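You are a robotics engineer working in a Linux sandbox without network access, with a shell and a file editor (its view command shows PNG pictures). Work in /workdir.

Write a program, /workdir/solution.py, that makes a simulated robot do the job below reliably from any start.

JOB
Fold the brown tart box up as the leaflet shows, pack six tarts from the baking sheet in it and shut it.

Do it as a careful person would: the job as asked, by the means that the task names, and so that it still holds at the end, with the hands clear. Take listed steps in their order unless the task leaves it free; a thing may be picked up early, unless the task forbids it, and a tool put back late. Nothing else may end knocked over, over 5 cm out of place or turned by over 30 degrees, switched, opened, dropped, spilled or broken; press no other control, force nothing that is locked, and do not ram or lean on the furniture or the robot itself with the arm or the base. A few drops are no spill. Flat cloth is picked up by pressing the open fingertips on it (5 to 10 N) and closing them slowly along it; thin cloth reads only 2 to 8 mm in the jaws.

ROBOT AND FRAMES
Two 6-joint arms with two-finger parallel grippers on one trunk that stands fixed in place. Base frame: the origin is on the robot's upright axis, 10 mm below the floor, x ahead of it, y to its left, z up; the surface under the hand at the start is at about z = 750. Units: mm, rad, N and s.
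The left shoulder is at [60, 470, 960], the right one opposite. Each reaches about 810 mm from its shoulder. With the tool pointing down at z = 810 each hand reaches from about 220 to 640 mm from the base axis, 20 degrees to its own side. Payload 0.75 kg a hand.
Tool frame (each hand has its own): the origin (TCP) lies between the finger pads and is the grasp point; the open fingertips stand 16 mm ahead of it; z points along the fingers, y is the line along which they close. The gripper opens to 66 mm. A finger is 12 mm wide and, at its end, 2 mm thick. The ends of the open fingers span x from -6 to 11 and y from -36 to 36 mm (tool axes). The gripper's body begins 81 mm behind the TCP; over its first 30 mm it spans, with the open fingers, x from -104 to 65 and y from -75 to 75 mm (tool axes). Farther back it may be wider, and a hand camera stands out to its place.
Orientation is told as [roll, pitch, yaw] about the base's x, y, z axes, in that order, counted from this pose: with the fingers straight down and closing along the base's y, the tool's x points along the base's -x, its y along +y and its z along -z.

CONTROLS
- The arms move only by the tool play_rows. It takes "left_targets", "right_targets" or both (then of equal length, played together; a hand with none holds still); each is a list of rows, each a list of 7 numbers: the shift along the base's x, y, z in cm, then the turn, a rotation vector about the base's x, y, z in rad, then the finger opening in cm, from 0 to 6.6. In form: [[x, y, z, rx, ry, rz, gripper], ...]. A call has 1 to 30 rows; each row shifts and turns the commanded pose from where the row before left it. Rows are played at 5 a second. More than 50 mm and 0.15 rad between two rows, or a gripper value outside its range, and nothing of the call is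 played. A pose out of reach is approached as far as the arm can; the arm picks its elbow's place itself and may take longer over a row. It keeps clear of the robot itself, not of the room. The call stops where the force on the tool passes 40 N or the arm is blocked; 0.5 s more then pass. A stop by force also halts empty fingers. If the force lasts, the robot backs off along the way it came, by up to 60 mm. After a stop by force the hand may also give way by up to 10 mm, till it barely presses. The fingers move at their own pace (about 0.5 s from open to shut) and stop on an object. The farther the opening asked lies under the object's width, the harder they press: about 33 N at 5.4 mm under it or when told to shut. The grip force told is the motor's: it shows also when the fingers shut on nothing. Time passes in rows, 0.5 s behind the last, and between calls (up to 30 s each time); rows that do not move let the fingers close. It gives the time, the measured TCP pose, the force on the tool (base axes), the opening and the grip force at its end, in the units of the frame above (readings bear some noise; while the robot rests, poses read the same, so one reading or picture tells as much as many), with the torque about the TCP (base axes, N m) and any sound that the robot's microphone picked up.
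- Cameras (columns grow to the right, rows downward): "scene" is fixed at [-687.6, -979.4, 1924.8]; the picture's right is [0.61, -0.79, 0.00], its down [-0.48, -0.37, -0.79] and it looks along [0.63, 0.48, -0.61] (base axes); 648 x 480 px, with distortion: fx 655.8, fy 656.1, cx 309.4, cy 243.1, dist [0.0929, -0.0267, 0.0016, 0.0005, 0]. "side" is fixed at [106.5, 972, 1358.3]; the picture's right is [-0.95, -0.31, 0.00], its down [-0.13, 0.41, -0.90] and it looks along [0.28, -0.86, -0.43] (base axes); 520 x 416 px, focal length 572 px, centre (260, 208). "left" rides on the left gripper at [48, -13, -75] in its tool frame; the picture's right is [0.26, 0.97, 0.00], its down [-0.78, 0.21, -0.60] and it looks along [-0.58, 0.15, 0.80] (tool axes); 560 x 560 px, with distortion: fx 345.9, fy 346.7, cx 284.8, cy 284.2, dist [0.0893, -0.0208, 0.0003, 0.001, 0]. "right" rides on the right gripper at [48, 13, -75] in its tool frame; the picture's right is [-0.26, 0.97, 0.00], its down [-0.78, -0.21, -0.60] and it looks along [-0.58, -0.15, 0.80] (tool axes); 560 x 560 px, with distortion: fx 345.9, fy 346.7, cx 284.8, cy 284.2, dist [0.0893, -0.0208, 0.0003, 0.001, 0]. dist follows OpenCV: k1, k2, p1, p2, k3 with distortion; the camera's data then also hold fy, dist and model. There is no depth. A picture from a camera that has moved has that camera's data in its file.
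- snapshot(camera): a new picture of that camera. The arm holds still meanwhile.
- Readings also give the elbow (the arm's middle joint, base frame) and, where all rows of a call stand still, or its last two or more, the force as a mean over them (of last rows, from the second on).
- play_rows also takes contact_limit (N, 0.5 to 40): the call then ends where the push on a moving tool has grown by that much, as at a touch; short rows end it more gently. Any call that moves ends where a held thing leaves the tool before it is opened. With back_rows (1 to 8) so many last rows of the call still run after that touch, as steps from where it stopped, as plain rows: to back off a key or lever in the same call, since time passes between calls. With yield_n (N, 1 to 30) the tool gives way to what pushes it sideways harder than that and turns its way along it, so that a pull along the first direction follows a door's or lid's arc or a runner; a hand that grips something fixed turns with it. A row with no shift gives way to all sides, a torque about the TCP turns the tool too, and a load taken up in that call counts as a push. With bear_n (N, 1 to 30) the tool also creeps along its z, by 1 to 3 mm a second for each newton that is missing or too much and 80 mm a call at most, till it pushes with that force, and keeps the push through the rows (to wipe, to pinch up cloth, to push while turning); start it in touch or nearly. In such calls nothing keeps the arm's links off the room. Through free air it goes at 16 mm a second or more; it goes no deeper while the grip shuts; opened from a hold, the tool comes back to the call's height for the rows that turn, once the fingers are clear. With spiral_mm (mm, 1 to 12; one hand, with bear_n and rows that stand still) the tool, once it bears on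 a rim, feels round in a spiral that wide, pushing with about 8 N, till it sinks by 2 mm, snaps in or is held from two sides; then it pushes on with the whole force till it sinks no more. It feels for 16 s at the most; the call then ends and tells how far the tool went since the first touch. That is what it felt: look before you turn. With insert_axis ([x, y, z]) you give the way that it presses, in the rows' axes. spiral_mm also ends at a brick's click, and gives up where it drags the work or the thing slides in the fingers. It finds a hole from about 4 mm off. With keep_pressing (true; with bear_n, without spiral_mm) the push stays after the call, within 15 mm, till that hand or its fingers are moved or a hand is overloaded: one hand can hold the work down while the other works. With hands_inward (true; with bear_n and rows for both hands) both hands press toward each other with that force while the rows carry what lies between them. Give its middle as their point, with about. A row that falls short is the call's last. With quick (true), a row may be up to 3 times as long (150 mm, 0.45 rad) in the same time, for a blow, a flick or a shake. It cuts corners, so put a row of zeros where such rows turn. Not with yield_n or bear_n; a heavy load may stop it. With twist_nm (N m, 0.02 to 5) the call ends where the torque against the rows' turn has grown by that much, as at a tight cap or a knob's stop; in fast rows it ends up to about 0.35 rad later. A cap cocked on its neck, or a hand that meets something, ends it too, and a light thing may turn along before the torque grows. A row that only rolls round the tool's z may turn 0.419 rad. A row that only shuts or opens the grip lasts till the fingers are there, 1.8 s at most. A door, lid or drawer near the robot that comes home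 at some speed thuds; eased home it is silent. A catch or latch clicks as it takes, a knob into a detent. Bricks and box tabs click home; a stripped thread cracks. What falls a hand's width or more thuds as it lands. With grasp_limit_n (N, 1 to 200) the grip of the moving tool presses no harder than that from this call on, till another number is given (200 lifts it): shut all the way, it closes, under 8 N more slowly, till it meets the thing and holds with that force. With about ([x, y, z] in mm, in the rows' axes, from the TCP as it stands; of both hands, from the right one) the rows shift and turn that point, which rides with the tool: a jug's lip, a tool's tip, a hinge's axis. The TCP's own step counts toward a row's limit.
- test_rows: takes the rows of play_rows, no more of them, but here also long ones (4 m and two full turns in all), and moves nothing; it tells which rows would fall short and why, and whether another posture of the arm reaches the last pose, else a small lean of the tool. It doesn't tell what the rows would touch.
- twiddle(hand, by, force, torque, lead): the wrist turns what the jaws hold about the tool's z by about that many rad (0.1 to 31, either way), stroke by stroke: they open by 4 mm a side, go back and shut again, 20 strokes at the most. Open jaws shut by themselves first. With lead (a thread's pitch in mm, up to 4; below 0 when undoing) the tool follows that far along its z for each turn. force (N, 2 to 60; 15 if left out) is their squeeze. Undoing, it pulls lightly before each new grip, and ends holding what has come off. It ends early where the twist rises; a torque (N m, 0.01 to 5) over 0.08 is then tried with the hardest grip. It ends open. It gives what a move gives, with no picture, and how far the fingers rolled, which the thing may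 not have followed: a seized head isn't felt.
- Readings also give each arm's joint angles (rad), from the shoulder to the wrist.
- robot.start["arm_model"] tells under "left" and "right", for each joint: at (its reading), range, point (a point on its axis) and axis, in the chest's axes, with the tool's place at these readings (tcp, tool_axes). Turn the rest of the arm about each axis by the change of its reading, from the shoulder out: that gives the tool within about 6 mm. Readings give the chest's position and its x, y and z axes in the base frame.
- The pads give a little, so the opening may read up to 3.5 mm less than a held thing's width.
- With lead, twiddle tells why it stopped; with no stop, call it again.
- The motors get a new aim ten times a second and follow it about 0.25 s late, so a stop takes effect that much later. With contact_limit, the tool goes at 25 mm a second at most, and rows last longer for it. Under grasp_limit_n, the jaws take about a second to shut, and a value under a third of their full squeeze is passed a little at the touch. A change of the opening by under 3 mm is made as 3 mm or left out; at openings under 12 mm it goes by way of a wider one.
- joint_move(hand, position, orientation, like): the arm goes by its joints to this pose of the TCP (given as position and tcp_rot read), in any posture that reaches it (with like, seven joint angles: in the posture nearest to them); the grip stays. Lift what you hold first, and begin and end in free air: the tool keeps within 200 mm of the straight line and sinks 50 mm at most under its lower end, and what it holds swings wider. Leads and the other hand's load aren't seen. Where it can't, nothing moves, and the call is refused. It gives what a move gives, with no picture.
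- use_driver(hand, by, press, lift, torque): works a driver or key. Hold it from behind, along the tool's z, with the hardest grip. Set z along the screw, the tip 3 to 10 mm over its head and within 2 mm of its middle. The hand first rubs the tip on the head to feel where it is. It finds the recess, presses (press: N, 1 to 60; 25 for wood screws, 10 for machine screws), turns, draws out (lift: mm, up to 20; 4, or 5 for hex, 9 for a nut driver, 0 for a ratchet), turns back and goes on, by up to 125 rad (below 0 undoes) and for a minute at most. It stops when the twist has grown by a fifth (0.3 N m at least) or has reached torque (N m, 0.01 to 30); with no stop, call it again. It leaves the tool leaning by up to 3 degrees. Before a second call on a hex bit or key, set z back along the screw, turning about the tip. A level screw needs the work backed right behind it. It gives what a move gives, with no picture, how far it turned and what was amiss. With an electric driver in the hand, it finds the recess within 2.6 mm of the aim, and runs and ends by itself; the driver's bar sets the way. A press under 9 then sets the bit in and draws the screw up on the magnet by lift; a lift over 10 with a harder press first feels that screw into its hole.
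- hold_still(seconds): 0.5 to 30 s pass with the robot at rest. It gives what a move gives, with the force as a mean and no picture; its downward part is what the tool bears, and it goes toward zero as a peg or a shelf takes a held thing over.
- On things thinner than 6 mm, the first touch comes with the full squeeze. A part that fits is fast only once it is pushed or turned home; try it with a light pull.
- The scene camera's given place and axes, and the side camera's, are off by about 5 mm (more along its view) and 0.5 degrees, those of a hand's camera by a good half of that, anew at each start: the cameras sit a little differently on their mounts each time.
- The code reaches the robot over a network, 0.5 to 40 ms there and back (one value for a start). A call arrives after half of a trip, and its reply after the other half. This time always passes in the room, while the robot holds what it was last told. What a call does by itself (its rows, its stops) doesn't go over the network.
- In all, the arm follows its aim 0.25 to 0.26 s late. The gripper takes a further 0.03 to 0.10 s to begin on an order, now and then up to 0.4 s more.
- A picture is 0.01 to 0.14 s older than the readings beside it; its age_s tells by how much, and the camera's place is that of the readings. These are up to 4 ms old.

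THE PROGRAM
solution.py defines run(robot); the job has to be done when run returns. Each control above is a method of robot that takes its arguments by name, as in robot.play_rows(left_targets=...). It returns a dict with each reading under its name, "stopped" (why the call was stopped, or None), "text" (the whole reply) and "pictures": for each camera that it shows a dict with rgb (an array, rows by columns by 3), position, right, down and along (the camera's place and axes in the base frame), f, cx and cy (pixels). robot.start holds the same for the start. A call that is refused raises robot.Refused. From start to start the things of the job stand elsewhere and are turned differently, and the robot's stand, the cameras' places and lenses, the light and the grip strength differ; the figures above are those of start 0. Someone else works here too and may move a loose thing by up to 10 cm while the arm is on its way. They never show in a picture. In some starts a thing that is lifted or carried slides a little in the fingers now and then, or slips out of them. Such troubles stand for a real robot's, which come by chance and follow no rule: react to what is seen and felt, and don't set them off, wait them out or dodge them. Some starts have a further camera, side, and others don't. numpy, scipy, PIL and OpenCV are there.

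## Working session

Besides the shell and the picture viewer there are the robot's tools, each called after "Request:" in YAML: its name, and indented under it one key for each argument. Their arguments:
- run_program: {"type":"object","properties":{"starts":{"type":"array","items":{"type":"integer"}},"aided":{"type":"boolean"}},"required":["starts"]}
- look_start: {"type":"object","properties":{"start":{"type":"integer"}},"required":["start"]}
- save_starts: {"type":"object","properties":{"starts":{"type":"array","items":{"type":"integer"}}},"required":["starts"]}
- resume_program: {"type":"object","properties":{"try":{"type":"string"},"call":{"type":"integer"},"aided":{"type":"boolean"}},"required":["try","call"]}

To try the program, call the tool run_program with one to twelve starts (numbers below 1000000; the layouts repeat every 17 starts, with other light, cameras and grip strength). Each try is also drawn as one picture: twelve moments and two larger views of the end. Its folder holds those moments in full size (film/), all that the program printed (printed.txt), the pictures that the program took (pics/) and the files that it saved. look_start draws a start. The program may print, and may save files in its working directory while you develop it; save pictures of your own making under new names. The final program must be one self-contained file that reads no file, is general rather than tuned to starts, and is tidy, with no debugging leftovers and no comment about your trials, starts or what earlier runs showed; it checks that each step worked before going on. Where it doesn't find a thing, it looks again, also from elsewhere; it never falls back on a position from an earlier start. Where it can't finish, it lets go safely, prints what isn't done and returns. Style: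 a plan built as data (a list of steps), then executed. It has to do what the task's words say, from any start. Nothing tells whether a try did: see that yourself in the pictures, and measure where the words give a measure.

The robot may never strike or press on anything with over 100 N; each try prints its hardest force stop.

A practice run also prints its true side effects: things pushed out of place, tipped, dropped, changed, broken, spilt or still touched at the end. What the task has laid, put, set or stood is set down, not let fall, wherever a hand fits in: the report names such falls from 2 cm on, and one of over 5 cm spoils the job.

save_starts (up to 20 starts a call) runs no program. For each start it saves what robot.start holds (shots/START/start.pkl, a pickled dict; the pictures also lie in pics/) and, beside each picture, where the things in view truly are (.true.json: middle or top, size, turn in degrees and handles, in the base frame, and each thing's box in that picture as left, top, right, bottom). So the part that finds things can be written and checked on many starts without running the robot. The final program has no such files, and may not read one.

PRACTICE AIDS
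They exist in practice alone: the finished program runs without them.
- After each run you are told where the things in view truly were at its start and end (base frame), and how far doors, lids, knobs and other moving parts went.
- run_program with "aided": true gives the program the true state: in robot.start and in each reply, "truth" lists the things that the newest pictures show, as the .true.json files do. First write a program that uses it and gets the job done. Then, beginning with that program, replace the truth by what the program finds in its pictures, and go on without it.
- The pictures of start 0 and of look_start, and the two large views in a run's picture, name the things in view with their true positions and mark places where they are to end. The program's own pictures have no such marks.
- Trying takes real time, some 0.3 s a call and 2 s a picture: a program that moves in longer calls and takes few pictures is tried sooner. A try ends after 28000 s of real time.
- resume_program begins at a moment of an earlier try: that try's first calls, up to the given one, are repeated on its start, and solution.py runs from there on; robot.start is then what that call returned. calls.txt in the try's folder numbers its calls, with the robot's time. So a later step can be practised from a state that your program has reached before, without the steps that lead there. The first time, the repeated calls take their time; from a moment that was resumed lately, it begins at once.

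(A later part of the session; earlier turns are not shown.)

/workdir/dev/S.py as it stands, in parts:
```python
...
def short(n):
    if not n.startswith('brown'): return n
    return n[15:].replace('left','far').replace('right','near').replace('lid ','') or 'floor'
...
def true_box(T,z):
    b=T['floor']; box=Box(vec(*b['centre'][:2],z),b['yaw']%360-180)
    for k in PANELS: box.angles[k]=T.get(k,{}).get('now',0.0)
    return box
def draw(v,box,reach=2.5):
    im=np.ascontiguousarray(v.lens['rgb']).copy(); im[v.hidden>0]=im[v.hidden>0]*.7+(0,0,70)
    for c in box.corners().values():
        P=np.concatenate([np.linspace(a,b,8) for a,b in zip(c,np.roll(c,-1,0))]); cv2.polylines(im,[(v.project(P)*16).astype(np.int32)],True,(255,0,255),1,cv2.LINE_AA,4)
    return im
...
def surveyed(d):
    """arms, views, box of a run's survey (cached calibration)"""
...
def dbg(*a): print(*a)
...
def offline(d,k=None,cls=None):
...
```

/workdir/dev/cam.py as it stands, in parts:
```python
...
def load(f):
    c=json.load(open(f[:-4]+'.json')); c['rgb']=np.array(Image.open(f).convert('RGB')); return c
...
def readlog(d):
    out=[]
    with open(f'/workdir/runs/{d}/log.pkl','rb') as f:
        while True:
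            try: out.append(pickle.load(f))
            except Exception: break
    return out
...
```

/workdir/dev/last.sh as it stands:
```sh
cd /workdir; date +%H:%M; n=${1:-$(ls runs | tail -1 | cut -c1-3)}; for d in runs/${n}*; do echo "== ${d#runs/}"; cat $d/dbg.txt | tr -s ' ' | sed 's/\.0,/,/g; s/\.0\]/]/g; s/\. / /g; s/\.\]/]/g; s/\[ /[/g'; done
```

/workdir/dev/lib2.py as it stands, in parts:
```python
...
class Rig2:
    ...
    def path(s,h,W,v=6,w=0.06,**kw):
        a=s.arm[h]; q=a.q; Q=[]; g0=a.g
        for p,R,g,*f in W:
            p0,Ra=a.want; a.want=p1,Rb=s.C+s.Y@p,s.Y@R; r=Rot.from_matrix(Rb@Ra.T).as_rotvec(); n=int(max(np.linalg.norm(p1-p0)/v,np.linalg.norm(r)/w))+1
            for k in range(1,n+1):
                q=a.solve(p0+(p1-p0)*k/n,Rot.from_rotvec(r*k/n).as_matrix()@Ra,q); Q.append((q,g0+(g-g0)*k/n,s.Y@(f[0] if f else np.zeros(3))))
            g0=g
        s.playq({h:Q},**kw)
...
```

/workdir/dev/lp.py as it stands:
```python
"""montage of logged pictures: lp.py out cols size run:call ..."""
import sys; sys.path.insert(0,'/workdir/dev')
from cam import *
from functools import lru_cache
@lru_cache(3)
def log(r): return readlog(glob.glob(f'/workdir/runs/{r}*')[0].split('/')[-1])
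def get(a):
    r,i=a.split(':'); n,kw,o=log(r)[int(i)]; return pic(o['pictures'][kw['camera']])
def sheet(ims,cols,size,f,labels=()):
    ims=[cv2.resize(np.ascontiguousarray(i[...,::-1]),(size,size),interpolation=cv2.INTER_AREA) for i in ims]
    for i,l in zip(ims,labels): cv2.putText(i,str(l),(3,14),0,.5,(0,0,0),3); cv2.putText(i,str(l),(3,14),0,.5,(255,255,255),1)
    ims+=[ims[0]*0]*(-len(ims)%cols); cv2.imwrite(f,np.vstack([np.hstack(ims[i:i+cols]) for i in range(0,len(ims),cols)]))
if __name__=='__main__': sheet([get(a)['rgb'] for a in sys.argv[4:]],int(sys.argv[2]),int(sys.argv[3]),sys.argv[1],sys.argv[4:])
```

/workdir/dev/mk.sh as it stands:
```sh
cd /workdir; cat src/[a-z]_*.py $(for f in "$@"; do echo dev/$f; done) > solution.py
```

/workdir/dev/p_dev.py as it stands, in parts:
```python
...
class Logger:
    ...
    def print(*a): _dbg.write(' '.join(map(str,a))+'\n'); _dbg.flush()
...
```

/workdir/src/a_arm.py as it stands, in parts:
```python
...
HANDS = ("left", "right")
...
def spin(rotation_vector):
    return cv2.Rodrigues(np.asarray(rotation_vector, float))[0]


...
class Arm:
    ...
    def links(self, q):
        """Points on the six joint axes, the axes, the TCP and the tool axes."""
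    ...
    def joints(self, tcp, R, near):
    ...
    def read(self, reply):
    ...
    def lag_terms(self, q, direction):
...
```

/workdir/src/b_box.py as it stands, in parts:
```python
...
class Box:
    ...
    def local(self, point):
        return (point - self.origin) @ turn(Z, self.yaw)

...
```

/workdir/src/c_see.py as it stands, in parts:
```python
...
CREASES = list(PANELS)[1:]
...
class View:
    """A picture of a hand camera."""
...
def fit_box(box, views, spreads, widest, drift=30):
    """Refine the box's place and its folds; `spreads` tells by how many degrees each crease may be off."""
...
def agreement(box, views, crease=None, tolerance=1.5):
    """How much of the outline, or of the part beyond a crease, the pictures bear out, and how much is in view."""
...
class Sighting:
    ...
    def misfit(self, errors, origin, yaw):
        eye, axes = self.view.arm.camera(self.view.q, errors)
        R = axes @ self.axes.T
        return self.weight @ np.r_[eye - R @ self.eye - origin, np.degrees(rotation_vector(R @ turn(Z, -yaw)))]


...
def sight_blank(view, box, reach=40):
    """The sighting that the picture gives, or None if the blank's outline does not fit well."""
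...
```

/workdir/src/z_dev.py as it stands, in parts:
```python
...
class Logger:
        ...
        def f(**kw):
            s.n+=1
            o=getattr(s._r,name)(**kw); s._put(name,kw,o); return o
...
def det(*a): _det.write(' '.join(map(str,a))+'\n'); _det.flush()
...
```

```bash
cat >> src/z_dev.py <<'EOF'
def true_box(T,z):
    b=T['floor']; box=Box(vec(*b['centre'][:2],z),b['yaw']%360-180)
    for k in PANELS: box.angles[k]=T.get(k,{}).get('now',0.0)
    return box
_det=open('det.txt','w')
_dbg0=dbg
def det(*a): _det.write(' '.join(map(str,a))+'\n'); _det.flush()
def dbg(*a): _dbg0(*a); det(*a)
def _off(s,box):
    if 'floor' not in s.robot.truth: return ''
    B=true_box(s.robot.truth,box.origin[2]); return f"off {B.local(box.origin)[:2].round()} {box.yaw-B.yaw:.0f}"
def _report(s,box,views,creases):
    T=s.robot.truth; tr=lambda k:T.get(k,{}).get('now',0.0); s.robot.state()
    dbg(f'#{s.robot.n} look',box.origin[:2].round(),round(box.yaw),'%.0f/%.0f'%agreement(box,views),s.off(box),*[f"{abbr(k)}={box.angles[k]:.0f}"+(f"({tr(k):.0f})" if T else '') for k in CREASES if k in creases or T and abs(box.angles[k]-tr(k))>6])
def _show(s,a,n,move):
    t=a.tips(); R=turn(Z,s.box.yaw)
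    if move.poses: det(f"   #{s.robot.n} {a.name[0]}{n}",s.box.local(t.p).round(),'e',((t.p-a.goal.p)@R).round(),'F',(a.force@R).round(),f'g {a.gap:.0f}/{a.goal.gap:.0f} {a.grip:.0f}',s.robot.state())
Folder.off,Folder.report,Folder.show=_off,_report,_show
def save_state(m,k):
    pickle.dump(dict(n=m.robot.n,k=k,box=(m.box.origin,m.box.yaw,m.box.angles),room={a:np.float16(b) if a[:4]=='from' else b for a,b in vars(m.room).items() if a!='grid'},
      arms={h:(a.errors,a.lag,a.lag_covariance) for h,a in m.arms.items()},truth=m.robot.truth),open(f'state{k}.pkl','wb'))
def load_state(m,S):
    m.box=Box(*S['box']); m.room=Room(S['room']['level']); vars(m.room).update({a:np.float32(b) if a[:4]=='from' else b for a,b in S['room'].items()})
    for h,a in m.arms.items(): a.errors[:],a.lag,a.lag_covariance=S['arms'][h]
def dev_run(robot,last=99):
    import glob
    first=0; L=Logger(robot); S=None
    if robot.start['clock']>1:
        key=np.r_[robot.start['left_position'],robot.start['right_position'],robot.start['clock']]
        d,f=min((np.abs(np.load(f)-key)@[1,1,1,1,1,1,.01],f) for f in glob.glob('/workdir/runs/*/key*.npy'))
        S=pickle.load(open(f.replace('key','state').replace('npy','pkl'),'rb')); first=S['k']; L.n=S['n']; L.truth={**S['truth'],**L.truth}; dbg('resumed',f[14:],round(d,1))
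    m=WORKER(L); t0=time.time(); c0=time.process_time()
    if S: load_state(m,S)
    for k,step in list(enumerate(PLAN))[first:last+1]:
        dbg(f'-- {k} {step.name} #{L.n} t={m.reply["clock"]:.0f}')
        try: step.action(m,*step.details)
        except Failed as e: dbg('FAILED',e); break
        save_state(m,k+1); np.save(f'key{k+1}.npy',np.r_[m.reply['left_position'],m.reply['right_position'],m.reply['clock']])
    dbg(f'end #{L.n} t={m.reply["clock"]:.0f} real {time.time()-t0:.0f} cpu {time.process_time()-c0:.0f}')
WORKER=Folder
EOF
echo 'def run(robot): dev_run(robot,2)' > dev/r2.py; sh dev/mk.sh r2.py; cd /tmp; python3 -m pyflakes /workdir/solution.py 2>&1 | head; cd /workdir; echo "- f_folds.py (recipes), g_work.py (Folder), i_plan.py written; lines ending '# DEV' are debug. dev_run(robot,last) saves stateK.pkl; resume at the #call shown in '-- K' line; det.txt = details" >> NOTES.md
cat >> dev/S.py <<'EOF'
def dbg(*a): print(*a)
class FakeRobot:
    def __init__(s,d): s.start=readlog(d)[0][2]; s.n=0; s.truth={}
    def snapshot(s,camera): return {'pictures':{camera:pic(s.start['pictures'][camera])}}
    def joint_move(s,**k): return s.start
def offline(d,k=None,cls=None):
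    m=(cls or Folder)(FakeRobot(d))
    if k is None:
        arms,V,m.box=surveyed(d); m.room=Room(m.box.origin[2]); _,m.room.from_leaflet,m.room.from_sheet,m.room.from_edge=pickle.load(open(f'/tmp/room_{d}.pkl','rb'))
        for h in HANDS: m.arms[h].errors[:]=arms[h].errors
    else:
        S=pickle.load(open(f'/workdir/runs/{d}/state{k}.pkl','rb')); m.S=S
        m.box=Box(*S['box']); m.room=Room(S['room']['level']); vars(m.room).update({a:np.float32(b) if a[:4]=='from' else b for a,b in S['room'].items()})
        for h,a in m.arms.items(): a.errors[:],a.lag,a.lag_covariance=S['arms'][h]
    for a in m.arms.values(): a.q=a.solve(Pose(vec(300,-400*a.side,m.room.level+260),tool(20*a.side),66),USUAL_POSTURE)
    return m
EOF
cat > dev/t4.py <<'EOF'
"""offline: walk through the plan with nominal angles, print the placements"""
from S import *
import S
S.dbg=lambda *a:None
side=[20,33,55,83]; SEQ={1:[{'far side':a} for a in side],2:[{'near side':a} for a in side],**{3+i:[{e:82}] for i,e in enumerate(EARS)},
7:[{'wall top':12},{'wall top':18}],8:[{'inner wall':9},{'inner wall':18}],9:[{'wall top':48,'inner wall':22}],10:[{'wall top':83}],11:[{'front wall':17},{'front wall':38}],12:[{}],13:[{}],
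14:[{'front wall':90,'wall top':83,'inner wall':97,'far side':90,'near side':90}],15:[{'far wing':a} for a in (22,40,65,96)],16:[{'near wing':a} for a in (22,40,65,96)],17:[{'flap':a} for a in (22,40,55)],18:[{}],19:[{}],20:[{'back wall':36}],21:[{}]}
for d in sys.argv[1:] or SURVEYS:
    m=offline(d,None if d in SURVEYS else 1); out=[d[4:],f'({m.box.origin[0]:.0f},{m.box.origin[1]:.0f},{m.box.yaw:.0f})']; t0=time.time()
    def perform(way): p=m.aimed_at; m.box=Box(p.origin,p.yaw,m.box.angles); out.append(f'{k}:({p.origin[0]:.0f},{p.origin[1]:.0f},{p.yaw:.0f})')
    m.perform=perform; m.look=lambda *a:None
    for k,step in enumerate(s for s in PLAN if s.action in (Folder.fold,Bench.survey)):
        least=99
        for ch in SEQ.get(k,[]):
            try: mv=m.prepare(step.details[0])
            except Failed: mv=step.details[0](m.box.angles)
            least=min(least,m.margin(mv,m.box)); m.box.angles.update(ch)
        if least<8: out.append(f'[{k}!{least:.0f}]')
    print(*out,round(time.time()-t0),'s')
EOF
cd dev; timeout 560 python3 t4.py
```

```text
python3.13: No module named pyflakes
start6 (265,-220,1) 1:(292,-222,1) 2:(400,-198,0) 3:(348,-198,0) 4:(392,-288,0) 5:(360,-288,0) 6:(388,-180,0) 7:(372,-198,0) 15:(372,-90,-10) 16:(408,-420,6) 18:(360,-120,0) 8 s
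start2 (326,-305,-24) 2:(400,-282,-14) 3:(348,-282,0) 4:(380,-282,-6) 5:(348,-282,0) 6:(408,-252,-10) 13:(360,-252,0) 15:(288,-60,0) 16:(348,-432,16) 18:(328,-132,0) 19:(348,-132,6) 20:(328,-132,0) 8 s
start4 (341,-240,-25) 2:(388,-162,-26) 2:(380,-150,-26) 3:(348,-168,0) 4:(388,-168,-6) 5:(340,-168,0) 6:(392,-168,-10) 7:(360,-168,0) 15:(360,-102,-10) 16:(368,-402,16) 18:(348,-132,0) 8 s
start8 (435,-289,11) 1:(352,-240,11) 2:(412,-240,0) 15:(460,-162,-20) 16:(480,-162,0) 18:(352,-132,-4) 21:(352,-120,-4) 6 s
start9 (336,-265,28) 1:(272,-192,28) 1:(272,-180,28) 1:(280,-162,28) 2:(412,-210,0) 15:(348,-102,-10) 16:(472,-108,0) 18:(368,-108,0) 7 s
start10 (358,-93,28) 1:(308,-102,28) 2:(412,-108,0) 3:(388,-132,0) 7:(360,-150,0) 15:(360,-42,0) 16:(400,-12,0) 20:(340,-48,0) 5 s
start13 (450,-163,-5) 1:(408,-168,-5) 7:(388,-180,0) 15:(460,-60,0) 20:(388,-90,0) 4 s
start15 (346,-70,-18) 2:(412,-168,0) 7:(388,-180,0) 15:(388,-30,0) 20:(360,-60,0) 5 s
start16 (417,-263,10) 1:(368,-228,10) 2:(420,-228,0) 15:(412,-162,-20) 16:(472,-138,0) 18:(368,-120,0) 5 s
```

```bash
cd /workdir; echo 'def run(robot): dev_run(robot,6)' > dev/r2.py; sh dev/mk.sh r2.py
```

```text
(no output)
```

Request:
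run_program:
  starts: [0,5]
  aided: true

```text
start 0: the program ran to its end; ended at 402 s after 157 calls; force stops 1, the hardest at 40 N; side effects: none; picture: runs/059_start0/film.png
truly, at the start (base frame, mm): brown tart box middle [293.0, -237.0, 751.0], turned 176.0 degrees; tart middle [535.0, 5.0, 764.0], turned -140.0 degrees; brown tart box inside top [293.0, -238.0, 753.0], turned 176.0 degrees; tart middle [558.0, 76.0, 764.0], turned 146.0 degrees; tart middle [460.0, 29.0, 764.0], turned -103.0 degrees; tart middle [506.0, 173.0, 764.0], turned 109.0 degrees; tart middle [483.0, 101.0, 764.0], turned -177.0 degrees; tart middle [581.0, 148.0, 764.0], turned 72.0 degrees; brown tart box left side middle [425.0, -246.0, 751.0], turned to 0.0 degrees (shut 90.0, open 0.0); brown tart box left front ear middle [433.0, -139.0, 751.0], turned to -0.0 degrees (shut 90.0, open 0.0); brown tart box front wall middle [301.0, -130.0, 751.0], turned to -0.0 degrees (shut 90.0, open 0.0); brown tart box wall top middle [303.0, -101.0, 751.0], turned to -0.0 degrees (shut 90.0, open 0.0); brown tart box inner wall middle [305.0, -72.0, 751.0], turned to -0.0 degrees (shut 90.0, open 0.0); baking sheet middle [520.0, 89.0, 755.0], turned 162.0 degrees; brown tart box left back ear middle [417.0, -353.0, 751.0], turned to 0.0 degrees (shut 90.0, open 0.0); brown tart box back wall middle [285.0, -344.0, 751.0], turned to -0.0 degrees (shut 90.0, open 0.0)
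truly, at the end (base frame, mm): brown tart box middle [222.0, -230.0, 751.0], turned 175.0 degrees; tart middle [535.0, 5.0, 764.0], turned -140.0 degrees; brown tart box inside top [221.0, -232.0, 753.0], turned 175.0 degrees; tart middle [558.0, 76.0, 764.0], turned 146.0 degrees; tart middle [460.0, 29.0, 764.0], turned -103.0 degrees; tart middle [506.0, 173.0, 764.0], turned 109.0 degrees; tart middle [483.0, 101.0, 764.0], turned -177.0 degrees; tart middle [581.0, 148.0, 764.0], turned 72.0 degrees; brown tart box left front ear middle [347.0, -134.0, 776.0], turned to -9.0 degrees (shut 90.0, open 0.0); brown tart box inner wall middle [236.0, -67.0, 751.0], turned to -0.0 degrees (shut 90.0, open 0.0); brown tart box wall top middle [234.0, -95.0, 751.0], turned to 0.0 degrees (shut 90.0, open 0.0); brown tart box front wall middle [231.0, -123.0, 751.0], turned to -0.0 degrees (shut 90.0, open 0.0); brown tart box left side middle [333.0, -240.0, 777.0], turned to 78.8 degrees (shut 90.0, open 0.0); brown tart box right front ear middle [100.0, -112.0, 751.0], turned to 0.0 degrees (shut 90.0, open 0.0); brown tart box right side middle [90.0, -219.0, 751.0], turned to 0.0 degrees (shut 90.0, open 0.0); brown tart box left back ear middle [328.0, -347.0, 776.0], turned to -9.0 degrees (shut 90.0, open 0.0)
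truly, parts that move: brown tart box left side turns from 90 (shut) to 0 (open) degrees: 0 at the start, 0 to 141.6 on the way, 78.8 at the end; brown tart box left front ear turns from 90 (shut) to 0 (open) degrees: -0 at the start, -14.5 to -0 on the way, -9 at the end; brown tart box front wall turns from 90 (shut) to 0 (open) degrees: -0 at the start, -0 to 0.1 on the way, -0 at the end; brown tart box wall top turns from 90 (shut) to 0 (open) degrees: -0 at the start, -0 to -0 on the way, 0 at the end; brown tart box inner wall turns from 90 (shut) to 0 (open) degrees: -0 at the start, -0 to -0 on the way, -0 at the end; brown tart box left back ear turns from 90 (shut) to 0 (open) degrees: 0 at the start, -14.5 to 0 on the way, -9 at the end; brown tart box back wall turns from 90 (shut) to 0 (open) degrees: -0 at the start, -0 to 0.1 on the way, 0 at the end; brown tart box lid turns from 90 (shut) to 0 (open) degrees: 0 at the start, 0 to 0 on the way, -0 at the end

start 5: the program ran to its end; ended at 320 s after 134 calls; force stops 0; side effects: none; picture: runs/059_start5/film.png
truly, at the start (base frame, mm): brown tart box middle [398.0, -130.0, 742.0], turned -178.0 degrees; tart middle [463.0, 313.0, 754.0], turned 78.0 degrees; brown tart box inside top [398.0, -132.0, 743.0], turned -178.0 degrees; tart middle [568.0, 272.0, 754.0], turned 41.0 degrees; tart middle [594.0, 202.0, 754.0], turned -33.0 degrees; tart middle [543.0, 341.0, 754.0], turned 115.0 degrees; tart middle [515.0, 173.0, 754.0], turned -70.0 degrees; tart middle [489.0, 243.0, 754.0], turned 4.0 degrees; brown tart box front wall middle [395.0, -23.0, 742.0], turned to -0.0 degrees (shut 90.0, open 0.0); brown tart box wall top middle [394.0, 6.0, 742.0],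 turned to -0.0 degrees (shut 90.0, open 0.0); brown tart box inner wall middle [393.0, 34.0, 742.0], turned to -0.0 degrees (shut 90.0, open 0.0); brown tart box right front ear middle [263.0, -27.0, 742.0], turned to -0.0 degrees (shut 90.0, open 0.0); brown tart box right side middle [266.0, -134.0, 742.0], turned to 0.0 degrees (shut 90.0, open 0.0); baking sheet middle [529.0, 257.0, 745.0], turned 20.0 degrees; brown tart box left front ear middle [527.0, -19.0, 742.0], turned to -0.0 degrees (shut 90.0, open 0.0); brown tart box left side middle [530.0, -126.0, 742.0], turned to 0.0 degrees (shut 90.0, open 0.0)
truly, at the end (base frame, mm): brown tart box middle [375.0, -139.0, 742.0], turned -178.0 degrees; tart middle [463.0, 313.0, 754.0], turned 78.0 degrees; brown tart box inside top [375.0, -140.0, 743.0], turned -178.0 degrees; tart middle [568.0, 272.0, 754.0], turned 41.0 degrees; tart middle [594.0, 202.0, 754.0], turned -33.0 degrees; tart middle [543.0, 341.0, 754.0], turned 115.0 degrees; tart middle [515.0, 173.0, 754.0], turned -70.0 degrees; tart middle [489.0, 243.0, 754.0], turned 4.0 degrees; brown tart box right front ear middle [240.0, -35.0, 742.0], turned to 0.1 degrees (shut 90.0, open 0.0); brown tart box right side middle [242.0, -142.0, 742.0], turned to 0.0 degrees (shut 90.0, open 0.0); brown tart box front wall middle [372.0, -31.0, 742.0], turned to 0.1 degrees (shut 90.0, open 0.0); brown tart box wall top middle [371.0, -2.0, 742.0], turned to 0.0 degrees (shut 90.0, open 0.0); brown tart box inner wall middle [370.0, 26.0, 742.0], turned to -0.0 degrees (shut 90.0, open 0.0); brown tart box right back ear middle [245.0, -249.0, 742.0], turned to 0.1 degrees (shut 90.0, open 0.0); brown tart box back wall middle [377.0, -246.0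, 742.0], turned to 0.0 degrees (shut 90.0, open 0.0); baking sheet middle [529.0, 257.0, 745.0], turned 20.0 degrees
truly, parts that move: brown tart box front wall turns from 90 (shut) to 0 (open) degrees: -0 at the start, -0 to 0.1 on the way, 0.1 at the end; brown tart box wall top turns from 90 (shut) to 0 (open) degrees: -0 at the start, -0 to -0 on the way, 0 at the end; brown tart box inner wall turns from 90 (shut) to 0 (open) degrees: -0 at the start, -0 to -0 on the way, -0 at the end; brown tart box right front ear turns from 90 (shut) to 0 (open) degrees: -0 at the start, -0 to 0.1 on the way, 0.1 at the end; brown tart box right side turns from 90 (shut) to 0 (open) degrees: 0 at the start, 0 to 0 on the way, 0 at the end; brown tart box left front ear turns from 90 (shut) to 0 (open) degrees: -0 at the start, -0 to 0.1 on the way, 0.1 at the end; brown tart box left side turns from 90 (shut) to 0 (open) degrees: 0 at the start, 0 to 3.4 on the way, 3.4 at the end; brown tart box back wall turns from 90 (shut) to 0 (open) degrees: -0 at the start, -0 to -0 on the way, 0 at the end
```

```bash
cd /workdir; sh dev/last.sh
```

```text
11:53
== 059_start0
-- 0 find the flat box #4 t=2
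survey [296.9 -235.7 752.3] -4.4 [13, 9] [4.1 4.4 4.4 5.3]
-- 1 fold the far side up #62 t=129
 glance [1.3 1.5] -0.1 74/84 off [5 3] -0
#75 look [291 -233] -5 161/245 off [3 3] -0 FS=6(4)
 glance [1.1 -0.8] -0.0 71/84 off [4 2] -0
#87 look [287 -231] -7 142/236 off [4 3] -1 FS=28(25)
 glance [0.4 -0.7] 0.4 73/84 off [5 2] -1
#99 look [280 -229] -8 127/236 off [5 3] -0 FS=53(52)
 glance [-1.1 -1.2] 0.7 70/88 off [3 2] 1
#105 TEXT stopped in row 30 (right hand): the held thing left the tool; the commanded pose is now the measured one
#106 TEXT stopped in row 1 (right hand): the force on the tool passed its limit at 40 N (the readings are from after the stop); the commande
 !! back off: Stopped('stopped in row 1 (right hand): the force on the tool passed its limit at 40 N (the readings are from after the stop); the commanded pose is now the measured one')
#112 look [283 -232] -1 18/224 off [61 4] 4 lid=48(-0) FS=53(79) FFE=12(-9) FBE=0(-9)
#132 look [373 484] 166 81/313 off [89 724] 171 c4=13(0) FS=101(79) FFE=0(-9) FBE=0(-9) NS=15(0)
#146 look [27 -382] 82 0/1 off [-181 -169] 87 c4=81(0) FS=53(79) FFE=0(-9) FBE=39(-9)
FAILED the box is not to be seen
end #157 t=402 real 421 cpu 60
== 059_start5
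-- 0 find the flat box #4 t=2
survey [396.6 -128.8 741.3] 1.8 [14, 11] [5.6 6 6 6.1]
-- 1 fold the far side up #61 t=142
 place 7 -> 25 [380 -138] 2 True
 glance [-0.4 0 ] -0.1 46/51 off [-2 1] -0
#72 look [379 -139] 2 182/308 off [-1 3] -0 FS=0(0)
 glance [0.1 0.9] 0.2 73/85 off [-1 3] -0
#84 look [377 -139] 2 210/376 off [-0 1] 0 FS=-1(0)
 glance [0.1 2.6] -0.0 81/85 off [-0 4] -0
#96 look [375 -137] 1 155/374 off [-0 2] -1 FS=-0(3)
#110 look [373 -137] 2 163/376 off [-2 2] -0 FS=2(3) FBE=7(0) NW=14(0)
#124 look [374 -137] 2 183/370 off [-1 2] -0 FS=2(3) NW=11(0)
FAILED the box is not to be seen
end #134 t=320 real 325 cpu 49
```

```bash
cd /workdir; cat > dev/det.sh <<'EOF'
# det.sh run from_call to_call
awk -v a=$2 -v b=$3 '{ if (match($0,/#[0-9]+/)) n=substr($0,RSTART+1,RLENGTH-1)+0; if (n>=a && n<=b) print }' /workdir/runs/$1/det.txt | tr -s ' ' | sed 's/\.0,/,/g; s/\.0\]/]/g; s/\. / /g; s/\.\]/]/g; s/\[ /[/g; s/-0 /0 /g; s/-0\]/0]/g' | cut -c1-150
EOF
sh dev/det.sh 059_start0 62 110; sh dev/det.sh 059_start5 72 96; sh dev/last.sh 036 | head -24
cat > dev/v.py <<'EOF'
"""v.py run state call...: pictures with the fitted (from truth) outline: green agrees, red not"""
from S import *
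import S
def views_at(d,k,calls):
    m=offline(d,k); T=dict(m.S['truth']); V={}; L=readlog(d); n0=0 if L[0][2]['clock']<1 else pickle.load(open(sorted(glob.glob(f'/workdir/runs/{d}/first.pkl'))[0],'rb'))['n']
    if not n0: T={}
    for i,(n,kw,o) in enumerate(L,n0):
        for t in o.get('truth',[]): T[short(t['name'])]=t
        if n!='snapshot':
            for a in m.arms.values(): a.read(o)
        elif calls is None or i in calls: a=m.arms[kw['camera']]; v=V[i]=View(pic(o['pictures'][a.name]),a); v.T=dict(T); v.truth=o.get('truth',[])
    return m,V
def marks(v,box,tol=1.5):
    im=draw(v,box); return im
if __name__=='__main__':
    m,V=views_at(sys.argv[1],int(sys.argv[2]),list(map(int,sys.argv[3:]))); ims=[]
    for i,v in V.items():
        B=true_box(v.T,m.room.level); f=fit_box(B,[v],{k:4 for k in CREASES if B.angles[k]>5},20); print(i,B.local(f.origin)[:2].round(1),round(f.yaw-B.yaw,1),agreement(f,[v]),v.q); ims.append(draw(v,f))
    sheet(ims,min(3,len(ims)),500,'/tmp/m.jpg',list(V))
EOF
cd dev; rm -f /tmp/m.jpg; python3 v.py 059_start5 1 70 72 74 82 84 86
```

```text
-- 1 fold the far side up #62 t=129
 #64 r0 [130 -2 77] e [0 -2 1] F [-5 -4 1] g 66/66 0 box=(293,-237,-4)
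 glance [1.3 1.5] -0.1 74/84 off [5 3] -0
 #66 r1 [130 -1 7] e [0 -1 0] F [2 1 2] g 66/66 0 
 #67 r2 [130 -1 3] e [0 -1 2] F [0 -1 18] g 65/66 0 
 #68 r3 [131 -2 2] e [4 -2 1] F [8 1 15] g 58/59 0 box=(293,-236,-4)
 #69 r4 [116 -2 19] e [-2 -2 -3] F [8 3 18] g 44/45 0 FS=4 box=(288,-235,-5)
 #71 r7 [133 0 79] e [2 0 1] F [-6 -4 1] g 66/66 0 
#75 look [291 -233] -5 161/245 off [3 3] 0 FS=6(4)
 #76 r0 [129 -2 75] e [-1 -2 -1] F [2 0 3] g 66/66 0 
 glance [1.1 -0.8] -0.0 71/84 off [4 2] -0
 #78 r1 [129 -1 8] e [-1 -1 0] F [1 1 4] g 66/66 0 
 #79 r2 [129 -2 3] e [1 -2 2] F [-6 -4 15] g 65/66 0 
 #80 r3 [130 -2 2] e [4 -2 1] F [11 4 13] g 59/59 3 
 #81 r4 [118 -3 22] e [1 -3 0] F [7 1 20] g 52/44 6 FS=50 box=(283,-233,-6)
 #83 r7 [131 -1 79] e [1 -1 1] F [-7 -4 1] g 65/66 0 FS=25 box=(282,-233,-6)
#87 look [287 -231] -7 142/236 off [4 3] -1 FS=28(25)
 #88 r0 [126 -1 76] e [1 -1 0] F [8 7 -3] g 65/66 0 
 glance [0.4 -0.7] 0.4 73/84 off [5 2] -1
 #90 r1 [123 -1 11] e [-2 -1 -1] F [0 0 3] g 65/66 0 
 #91 r2 [119 -1 3] e [1 -1 2] F [-2 -2 14] g 65/66 0 
 #92 r3 [120 -1 2] e [3 -1 1] F [7 3 19] g 62/62 1 
 #93 r4 [100 -2 17] e [0 -2 -1] F [8 3 23] g 36/38 0 FS=98 box=(275,-231,-8)
 #95 r7 [120 -1 78] e [1 -1 1] F [-6 -5 1] g 66/66 0 FS=52
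#99 look [280 -229] -8 127/236 off [5 3] 0 FS=53(52)
 #100 r0 [110 0 86] e [0 0 1] F [5 4 -3] g 66/66 0 
 glance [-1.1 -1.2] 0.7 70/88 off [3 2] 1
 #102 r1 [110 -2 21] e [0 -2 1] F [1 1 3] g 66/66 0 
 #103 r2 [102 -2 2] e [1 -2 1] F [-2 -3 12] g 65/66 0 
 #104 r3 [102 -2 2] e [1 -2 1] F [2 0 27] g 65/66 0 box=(274,-231,-7)
#105 TEXT stopped in row 30 (right hand): the held thing left the tool; the commanded pose is now the measured one
#106 TEXT stopped in row 1 (right hand): the force on the tool passed its limit at 40 N (the readings are from after the stop); the commande
 !! back off: Stopped('stopped in row 1 (right hand): the force on the tool passed its limit at 40 N (the readings are from after the stop); the comma
#72 look [379 -139] 2 182/308 off [-1 3] 0 FS=0(0)
 #73 r0 [131 -2 73] e [1 -2 -3] F [3 3 4] g 66/66 0 
 glance [0.1 0.9] 0.2 73/85 off [-1 3] -0
 #75 r1 [131 -1 7] e [1 -1 0] F [1 0 3] g 66/66 0 
 #76 r2 [131 -2 2] e [1 -2 1] F [-4 -3 13] g 65/66 0 
 #77 r3 [130 -2 2] e [2 -2 1] F [7 2 18] g 58/59 0 box=(381,-142,2)
 #78 r4 [115 -3 19] e [-3 -3 -3] F [8 4 12] g 44/45 0 box=(378,-141,2)
 #80 r7 [132 0 79] e [1 0 1] F [-13 -9 0] g 65/66 0 box=(377,-140,2)
#84 look [377 -139] 2 210/376 off [0 1] 0 FS=-1(0)
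 #85 r0 [132 0 77] e [2 0 1] F [-11 -8 0] g 65/66 0 
 glance [0.1 2.6] -0.0 81/85 off [0 4] -0
 #87 r1 [129 -2 5] e [-1 -2 -3] F [-7 -5 3] g 65/66 0 
 #88 r2 [131 -1 2] e [1 -1 1] F [-3 -1 13] g 65/66 0 
 #89 r3 [130 -1 2] e [3 -1 1] F [10 5 16] g 59/59 0 box=(378,-140,2)
 #90 r4 [114 -2 19] e [-3 -2 -3] F [8 5 13] g 44/45 0 FS=3 box=(375,-140,1)
 #92 r7 [133 -1 79] e [2 -1 1] F [-13 -9 -1] g 66/66 0 box=(375,-139,2)
#96 look [375 -137] 1 155/374 off [0 2] -1 FS=-0(3)
11:53
== 036_start5
-- far front ear
#8 look FS=87 NS=82 FFE=-12 FBE=-11 NFE=-11 NBE=-11 NW=71 FW=68 flap=67 box=(418, -215, 742, -1, 0)
#10 r down [116.6 53.4 7 ] e [0.4 0.4 0.5] F [-3 -2 24] g 65.9/66 0.0 
#12 r end [80.6 45 3.3] e [-3.1 4.4 0 ] F [-10 -3 19] g 5.7/6 13.0 FS=75 FFE=137 box=(422, -226, 742, 4, 0)
#14 r free [86.8 68 134.1] e [0.4 -0 -1.9] F [3 2 -5] g 57.8/58 0.0 FFE=79 box=(425, -229, 742, 4, 0)
#15 look 
-- near front ear
#17 look 
#19 r down [-116 53.6 6.5] e [0.2 0.6 0.1] F [4 2 22] g 65.3/66 0.0 
#21 r end [-79.1 38.8 3.5] e [4.7 -1.8 0.2] F [9 4 13] g 6.7/6 10.7 NS=72 FFE=78 NFE=149 box=(418, -253, 742, -12, 0)
#23 r free [-85.6 69.2 136.2] e [0.8 1.2 0.2] F [0 1 -6] g 57.5/58 0.1 NS=71 NFE=86 box=(413, -257, 742, -11, 0)
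#24 look 
-- far back ear
#26 look 
#28 r down [117 -53.3 6.2] e [0.9 -0.3 -0.2] F [-2 0 21] g 65.3/66 0.1 
#30 r end [83.2 -44.1 3.1] e [-0.5 -3.5 -0.2] F [-12 -8 23] g 6.1/6 0.3 FS=72 FBE=142 box=(415, -256, 742, -12, 0)
#32 r free [87.5 -68.5 133.8] e [1.1 -0.5 -2.2] F [0 1 -5] g 58.4/58 0.0 FBE=81
#33 look 
-- near back ear
#35 look 
#37 r down [-115.3 -52.5 6.1] e [0.8 0.6 -0.4] F [1 0 25] g 65.5/66 0.0 
#39 r end [-80.5 -44.7 3.4] e [3.2 -4.1 0.1] F [4 -1 16] g 5.0/6 0.1 NS=75 NFE=85 NBE=142 box=(414, -256, 742, -11, 0)
70 [-0.9  3.1] -0.4 (np.float64(105.4), np.float64(163.8)) [ 0.26 -0.37  2.39  0.86  0.75  0.53]
72 [-0.7  0.3] 0.1 (np.float64(111.0), np.float64(144.4)) [0.6  0.68 0.8  0.27 1.69 1.38]
74 [-0.8  3.5] -0.0 (np.float64(69.0), np.float64(85.4)) [ 0.61  0.92  0.87  0.08  1.4  -1.02]
82 [-1.9  1.1] -0.5 (np.float64(117.4), np.float64(181.4)) [ 0.25 -0.44  2.44  0.85  0.77  0.53]
84 [-0.5  0.8] 0.1 (np.float64(117.4), np.float64(191.4)) [0.6  0.58 0.97 0.27 1.62 1.38]
86 [-0.5  3.3] -0.0 (np.float64(73.0), np.float64(84.4)) [ 0.61  0.91  0.87  0.08  1.4  -1.03]
```

View /tmp/m.jpg

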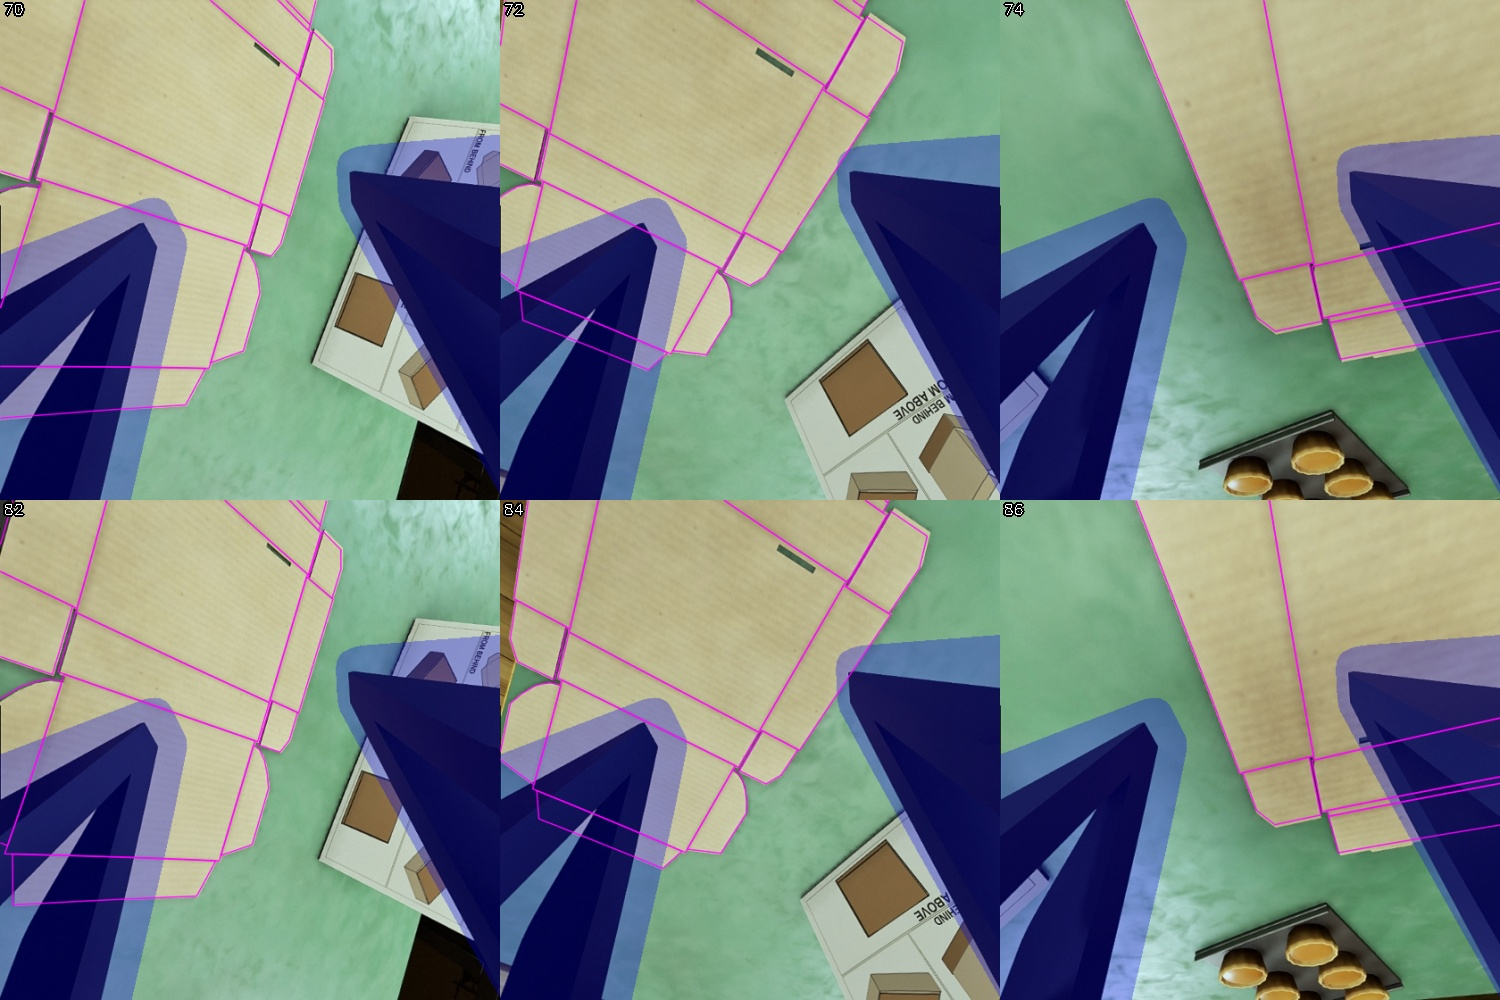

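```bash
cd /workdir; sh dev/last.sh 023 | grep -A3 -e '^-- .* -\?0\(\.[0-9]\)\?$' | grep -v '^--$' | cut -c1-130; cat > dev/t5.py <<'EOF'
from S import *
for d in ['059_start5','059_start0','058_start2','058_start8','058_start13']:
    arms,V,box=surveyed(d); L=readlog(d); S_=[g for v in V if (g:=sight_blank(v,box,4))]
    for v in V:
        a=v.arm; kw=L[v.i-1][1]; rows=np.array(kw[a.name+'_targets']); _,_,tcp,R=a.links(v.q)
        q0=a.joints(tcp-10*rows[-1,:3],spin(-rows[-1,3:6])@R,v.q); v.dq=v.q-q0; v.age=v.lens['age_s']; v.w=a.lag_terms(v.q,np.zeros(6))[:,1]
        v.move=np.linalg.norm(tcp-L[v.i-1][2][a.name+'_position'])
    print(d,'age',np.array([v.age for v in V])[:8],'moved since reply',np.array([v.move for v in V])[:8])
    sp=np.r_[np.tile([0.015,0.01,0.01,0.05,0.03,0.05]+[3]*6+[0.005]*3,2),50,50,50,20]
    for name,f in (('none',lambda v:0*v.dq),('backlash',lambda v:np.sign(v.dq)),('age',lambda v:v.dq*v.age*300),('sag',lambda v:v.w)):
        def res(x):
            y=x[:34]*sp; E=dict(zip(HANDS,(y[:15],y[15:30])))
            return np.r_[np.concatenate([s.misfit(E[s.view.arm.name]+np.r_[f(s.view)*x[34:]*.01,np.zeros(9)],box.origin+y[30:33],box.yaw+y[33]) for s in S_]),x]
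        r=least_squares(res,np.zeros(40)); print('  ',name,round(np.sqrt((r.fun[:-40]**2).mean()),2),r.x[34:]*10)
EOF
cd dev; python3 t5.py
```

```text
059_start5 age [0.09 0.12 0.1  0.09 0.09 0.12 0.1  0.11] moved since reply [0.38 0.17 0.19 0.18 0.52 0.39 0.4  0.4 ]
   none 1.64 [0. 0. 0. 0. 0. 0.]
   backlash 1.58 [-0.08 -0.17 -0.35 -0.4  -0.5  -1.22]
   age 1.51 [-1.14 -1.67 -2.45 -1.7  -1.75 -1.9 ]
   sag 1.52 [0.   0.41 0.22 4.9  8.58 6.6 ]
059_start0 age [0.1  0.11 0.1  0.1  0.11 0.11 0.12 0.1 ] moved since reply [0.06 0.45 0.11 0.45 0.29 0.17 0.56 0.44]
   none 1.18 [0. 0. 0. 0. 0. 0.]
   backlash 1.08 [ 0.07  0.13 -1.14 -0.88  0.12 -0.1 ]
   age 0.95 [-0.89 -1.18 -2.93 -3.64 -1.73 -0.88]
   sag 1.1 [-0.    0.57 -2.14  4.69  5.04 -0.85]
058_start2 age [0.05 0.03 0.02 0.03 0.02 0.04 0.02 0.04] moved since reply [0.45 0.25 0.42 0.3  0.12 0.43 0.3  0.33]
   none 1.08 [0. 0. 0. 0. 0. 0.]
   backlash 1.07 [ 0.11  0.26 -0.03 -0.17 -0.35 -0.08]
   age 1.07 [ 0.34  1.92  0.01 -1.55 -1.29  0.36]
   sag 1.03 [-0.    0.46  0.22 -0.64  0.22 -5.58]
058_start8 age [0.1  0.11 0.12 0.11 0.09 0.11 0.09 0.1 ] moved since reply [0.14 0.24 0.5  0.17 0.23 0.19 0.45 0.41]
   none 1.32 [0. 0. 0. 0. 0. 0.]
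   backlash 1.21 [ 0.13  0.63 -0.28 -1.11 -0.04 -0.01]
   age 1.04 [-0.38  0.49 -1.43 -3.06 -1.79 -0.75]
   sag 1.26 [-0.    0.31 -0.49  3.46 -0.96 -5.42]
058_start13 age [0.02 0.02 0.04 0.03 0.02 0.03 0.02 0.05] moved since reply [0.35 0.47 0.27 0.46 0.52 0.34 0.5  0.43]
   none 1.38 [0. 0. 0. 0. 0. 0.]
   backlash 1.36 [-0.06  0.18  0.25 -0.52  0.04  0.14]
   age 1.32 [-0.94  0.32 -0.31 -4.1  -1.62 -0.01]
   sag 1.34 [ 0.    0.09 -1.13  3.99  2.18  1.61]
```

```bash
cd /workdir; sh dev/last.sh 023 | grep -A1 -e 'down \(9\|16\)' | grep -v '^--$' | cut -c1-140; for r in 019 020 021; do sh dev/last.sh $r | head -14 | cut -c1-140; done
```

```text
#103 r down 16 [120.7 0.4 1.8] e [-2.6 0.4 0.8] F [-4 -3 15] g 65.1/66 0.0 
#105 r [90 42] [106.5 -1.3 16.7] e [-0.5 -1.3 -1.2] F [4 1 13] g 37.8/39 0.4 FS=84 box=(369, -225, 742, -2, 0)
11:54
== 019_start5
#8 look box=(398, -130, 742, 2, 0)
-- far side 0.0
#11 r down [131.3 -20.7 1.5] e [0.1 -0.7 0.5] F [-12 -5 18] g 65.3/66 0.1 
#12 r grip 59.3 [132.3 -20.9 1.5] e [1.1 -0.9 0.5] F [-4 -3 20] g 56.9/53 12.9 box=(401, -130, 742, 2, 0)
#13 r [30 24] [126.3 -21.9 13 ] e [-1.8 -1.9 -1.5] F [9 4 13] g 49.4/50 0.0 box=(400, -130, 742, 1, 0)
#14 r [54 46] [119 -22.4 19.6] e [-2.3 -2.4 -3.3] F [6 1 15] g 44.1/46 0.1 
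#15 r free [137.5 -20.5 83.3] e [1.7 -0.5 0.6] F [-15 -9 -0] g 65.5/66 0.0 box=(399, -130, 742, 1, 0)
-- far side 0.2
#18 r down [131.5 -21.1 1.9] e [0.3 -1.1 0.9] F [-8 -3 19] g 64.5/66 0.0 
#19 r grip 59.2 [132.6 -21.2 1.9] e [1.4 -1.2 0.9] F [-5 -3 19] g 56.5/53 9.0 box=(402, -130, 742, 1, 0)
#20 r [30 24] [126.4 -22.2 13 ] e [-1.7 -2.2 -1.6] F [9 4 14] g 47.2/49 0.0 box=(401, -130, 742, 1, 0)
#21 r [54 46] [120.7 -22.6 20.7] e [-0.6 -2.6 -2.2] F [6 2 16] g 46.6/45 0.0 
11:54
== 020_start5
#8 look box=(398, -130, 742, 2, 0)
-- far side 0 press 24 limit 8 slack 7 speed 10
#12 r grip 60.1 [129.9 -19.6 1.4] e [-0.6 0.4 0.4] F [-10 -5 28] g 58.4/54 9.3 box=(399, -131, 742, 2, 0)
#13 r [30 23] [126.2 -19.9 14.2] e [-1.3 0.1 -0.2] F [15 6 20] g 56.7/50 8.7 FS=28 box=(399, -130, 742, 2, 0)
#14 r [54 44] [116.5 -21.8 19.5] e [-4.2 -1.8 -3.3] F [11 3 22] g 45.6/47 0.1 FS=13

#17 look 
-- far wing 0 press 24 limit 8 slack 7 speed 10
#21 r grip 56.9 [119.8 -224.6 0.8] e [0.2 -0.6 -0.3] F [-1 0 28] g 61.9/51 8.2 
#22 r [36 22] [113 -224.5 12.2] e [-3 -0.5 -2 ] F [10 2 19] g 51.9/52 0.2 
#23 r [66 43] [105.6 -224.7 18.9] e [-2.1 -0.7 -2.9] F [7 -1 23] g 46.2/45 0.0 
box=(400, -130, 742, 2, 0)
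11:54
== 021_start5
#8 look box=(398, -130, 742, 2, 0)
-- far side 0 press 19 limit 9 speed 15
#11 r down [128.1 -19.5 1.7] e [-0 0.5 0.5] F [6 6 12] g 65.3/66 0.1 
#12 r close 59.1 [128.2 -19.8 1.7] e [1.6 0.2 0.5] F [11 6 16] g 59.0/59 2.4 
#13 r [48 38] [115.4 -21.1 17.9] e [-3.4 -1.1 -3.1] F [5 2 15] g 46.0/46 0.0 FS=4 box=(396, -130, 742, 1, 0)
#14 r free [128.7 -20.3 62.4] e [-1.4 -0.3 -0.3] F [-13 -7 1] g 65.9/66 0.0 box=(395, -130, 742, 1, 0)
#16 look 
-- far wing 0 press 19 limit 9 speed 15
#19 r down [117.9 -224.5 1.2] e [0.2 -0.5 -0.1] F [-1 1 11] g 62.2/63 0.0 
#20 r close 54.9 [118.5 -224.6 1.3] e [2.4 -0.6 -0 ] F [9 1 15] g 58.0/55 8.6 FW=1 box=(396, -130, 742, 2, 0)
#21 TEXT stopped in row 26 (right hand): the held thing left the tool; the commanded pose is now the measured one
#21 r [54 39] STOPPED [106.5 -224.4 16.2] e [0 0 0] F [-1 1 3] g 39.9/40 0.0 FW=20 box=(394, -129, 742, 1, 0)
```

```bash
cd /workdir/dev; cat > /tmp/a.py <<'EOF'
import sys; sys.path.insert(0,'/workdir/dev')
from S import *
import os
for d in sorted(os.listdir('/workdir/runs')):
    f=f'/workdir/runs/{d}/dbg.txt'
    if not os.path.exists(f) or 'left the tool' not in open(f).read() or d<'019': continue
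    L=readlog(d)
    for i,(n,kw,o) in enumerate(L):
        if o.get('stopped') and 'left the tool' in o['stopped']:
            h='right' if 'right_targets' in kw else 'left'; r=np.array(kw[h+'_targets'])
            print(d,i,o['stopped'][:18],len(r),'F',o[h+'_ft_force'],'gap',o[h+'_finger_gap'],o[h+'_gripper_force'],o[h+'_position'])
            if i+1<len(L) and L[i+1][0]=='play_rows': o=L[i+1][2]; print('   next',np.array(L[i+1][1][h+'_targets'])[0],len(L[i+1][1][h+'_targets']),o[h+'_ft_force'],o[h+'_position'],o[h+'_finger_gap'])
EOF
python3 /tmp/a.py
```

```text
019_start5 78 stopped in row 11  11 F [-3.0, -3.4, 5.5] gap 16.4 2.1 [326.9, -128.6, 766.3]
   next [ 0.31 -0.51 -0.69  0.    0.01 -0.03  2.13] 16 [4.8, 8.4, -3.2] [289.3, -125.9, 837.6] 65.9
021_start5 21 stopped in row 26  26 F [-1.0, 0.6, 2.8] gap 39.9 0.0 [495.4, -364.4, 768.2]
   next [-0.5  -0.11 -0.43 -0.01  0.01  0.02  4.93] 22 [-9.5, -1.9, 1.1] [517.4, -352.2, 815.9] 65.9
024_start5 28 stopped in row 9 ( 9 F [0.3, 0.7, 3.6] gap 7.8 0.1 [305.5, -184.2, 760.8]
   next [-1.11 -1.02 -1.54 -0.04  0.03 -0.01  0.7 ] 1 [0.4, -0.6, 22.2] [305.5, -184.4, 760.6] 7.6
024_start5 46 stopped in row 9 ( 9 F [-0.2, -2.0, 4.8] gap 6.7 0.1 [309.1, -285.9, 760.3]
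   next [-0.63  0.18 -0.9  -0.01  0.02  0.    0.7 ] 1 [-3.3, -7.3, 21.2] [309.0, -285.5, 760.0] 5.9
027_start5 35 stopped in row 1 ( 1 F [-3.6, -2.9, 1.3] gap 7.3 1.8 [454.8, -129.6, 778.8]
   next [-0.75 -0.14 -1.28 -0.01  0.02  0.02  0.76] 1 [2.3, 1.0, 6.3] [453.8, -129.1, 777.1] 7.8
032_start5 42 stopped in row 6 ( 7 F [1.7, -1.4, -2.3] gap 48.7 1.8 [336.6, -110.2, 800.9]
   next [-1.45 -0.8  -1.81  0.01  0.01 -0.01  4.7 ] 1 [-3.6, 8.5, 3.6] [323.8, -116.6, 789.6] 48.5
043_start5 66 stopped in row 2 ( 2 F [-7.6, -5.5, 0.5] gap 20.6 3.9 [448.6, -112.6, 785.1]
   next [-0.04 -0.96 -1.71 -0.02  0.02 -0.    2.16] 1 [1.5, 2.9, 10.0] [449.4, -112.4, 783.3] 20.6
046_start5 32 stopped in row 3 ( 3 F [-4.9, -4.0, 0.5] gap 24.1 1.7 [452.6, -112.3, 778.7]
   next [-0.36 -0.84 -1.47 -0.03  0.02  0.    2.45] 1 [4.7, 4.5, 6.7] [451.7, -113.6, 776.4] 24.6
059_start0 105 stopped in row 30  30 F [1.9, -0.9, 6.3] gap 23.8 0.1 [342.9, -243.7, 776.1]
   next [-2.49 -0.66 -2.89 -0.02  0.07 -0.    1.14] 1 [1.2, -1.1, 5.4] [344.3, -243.6, 776.9] 12.2
```

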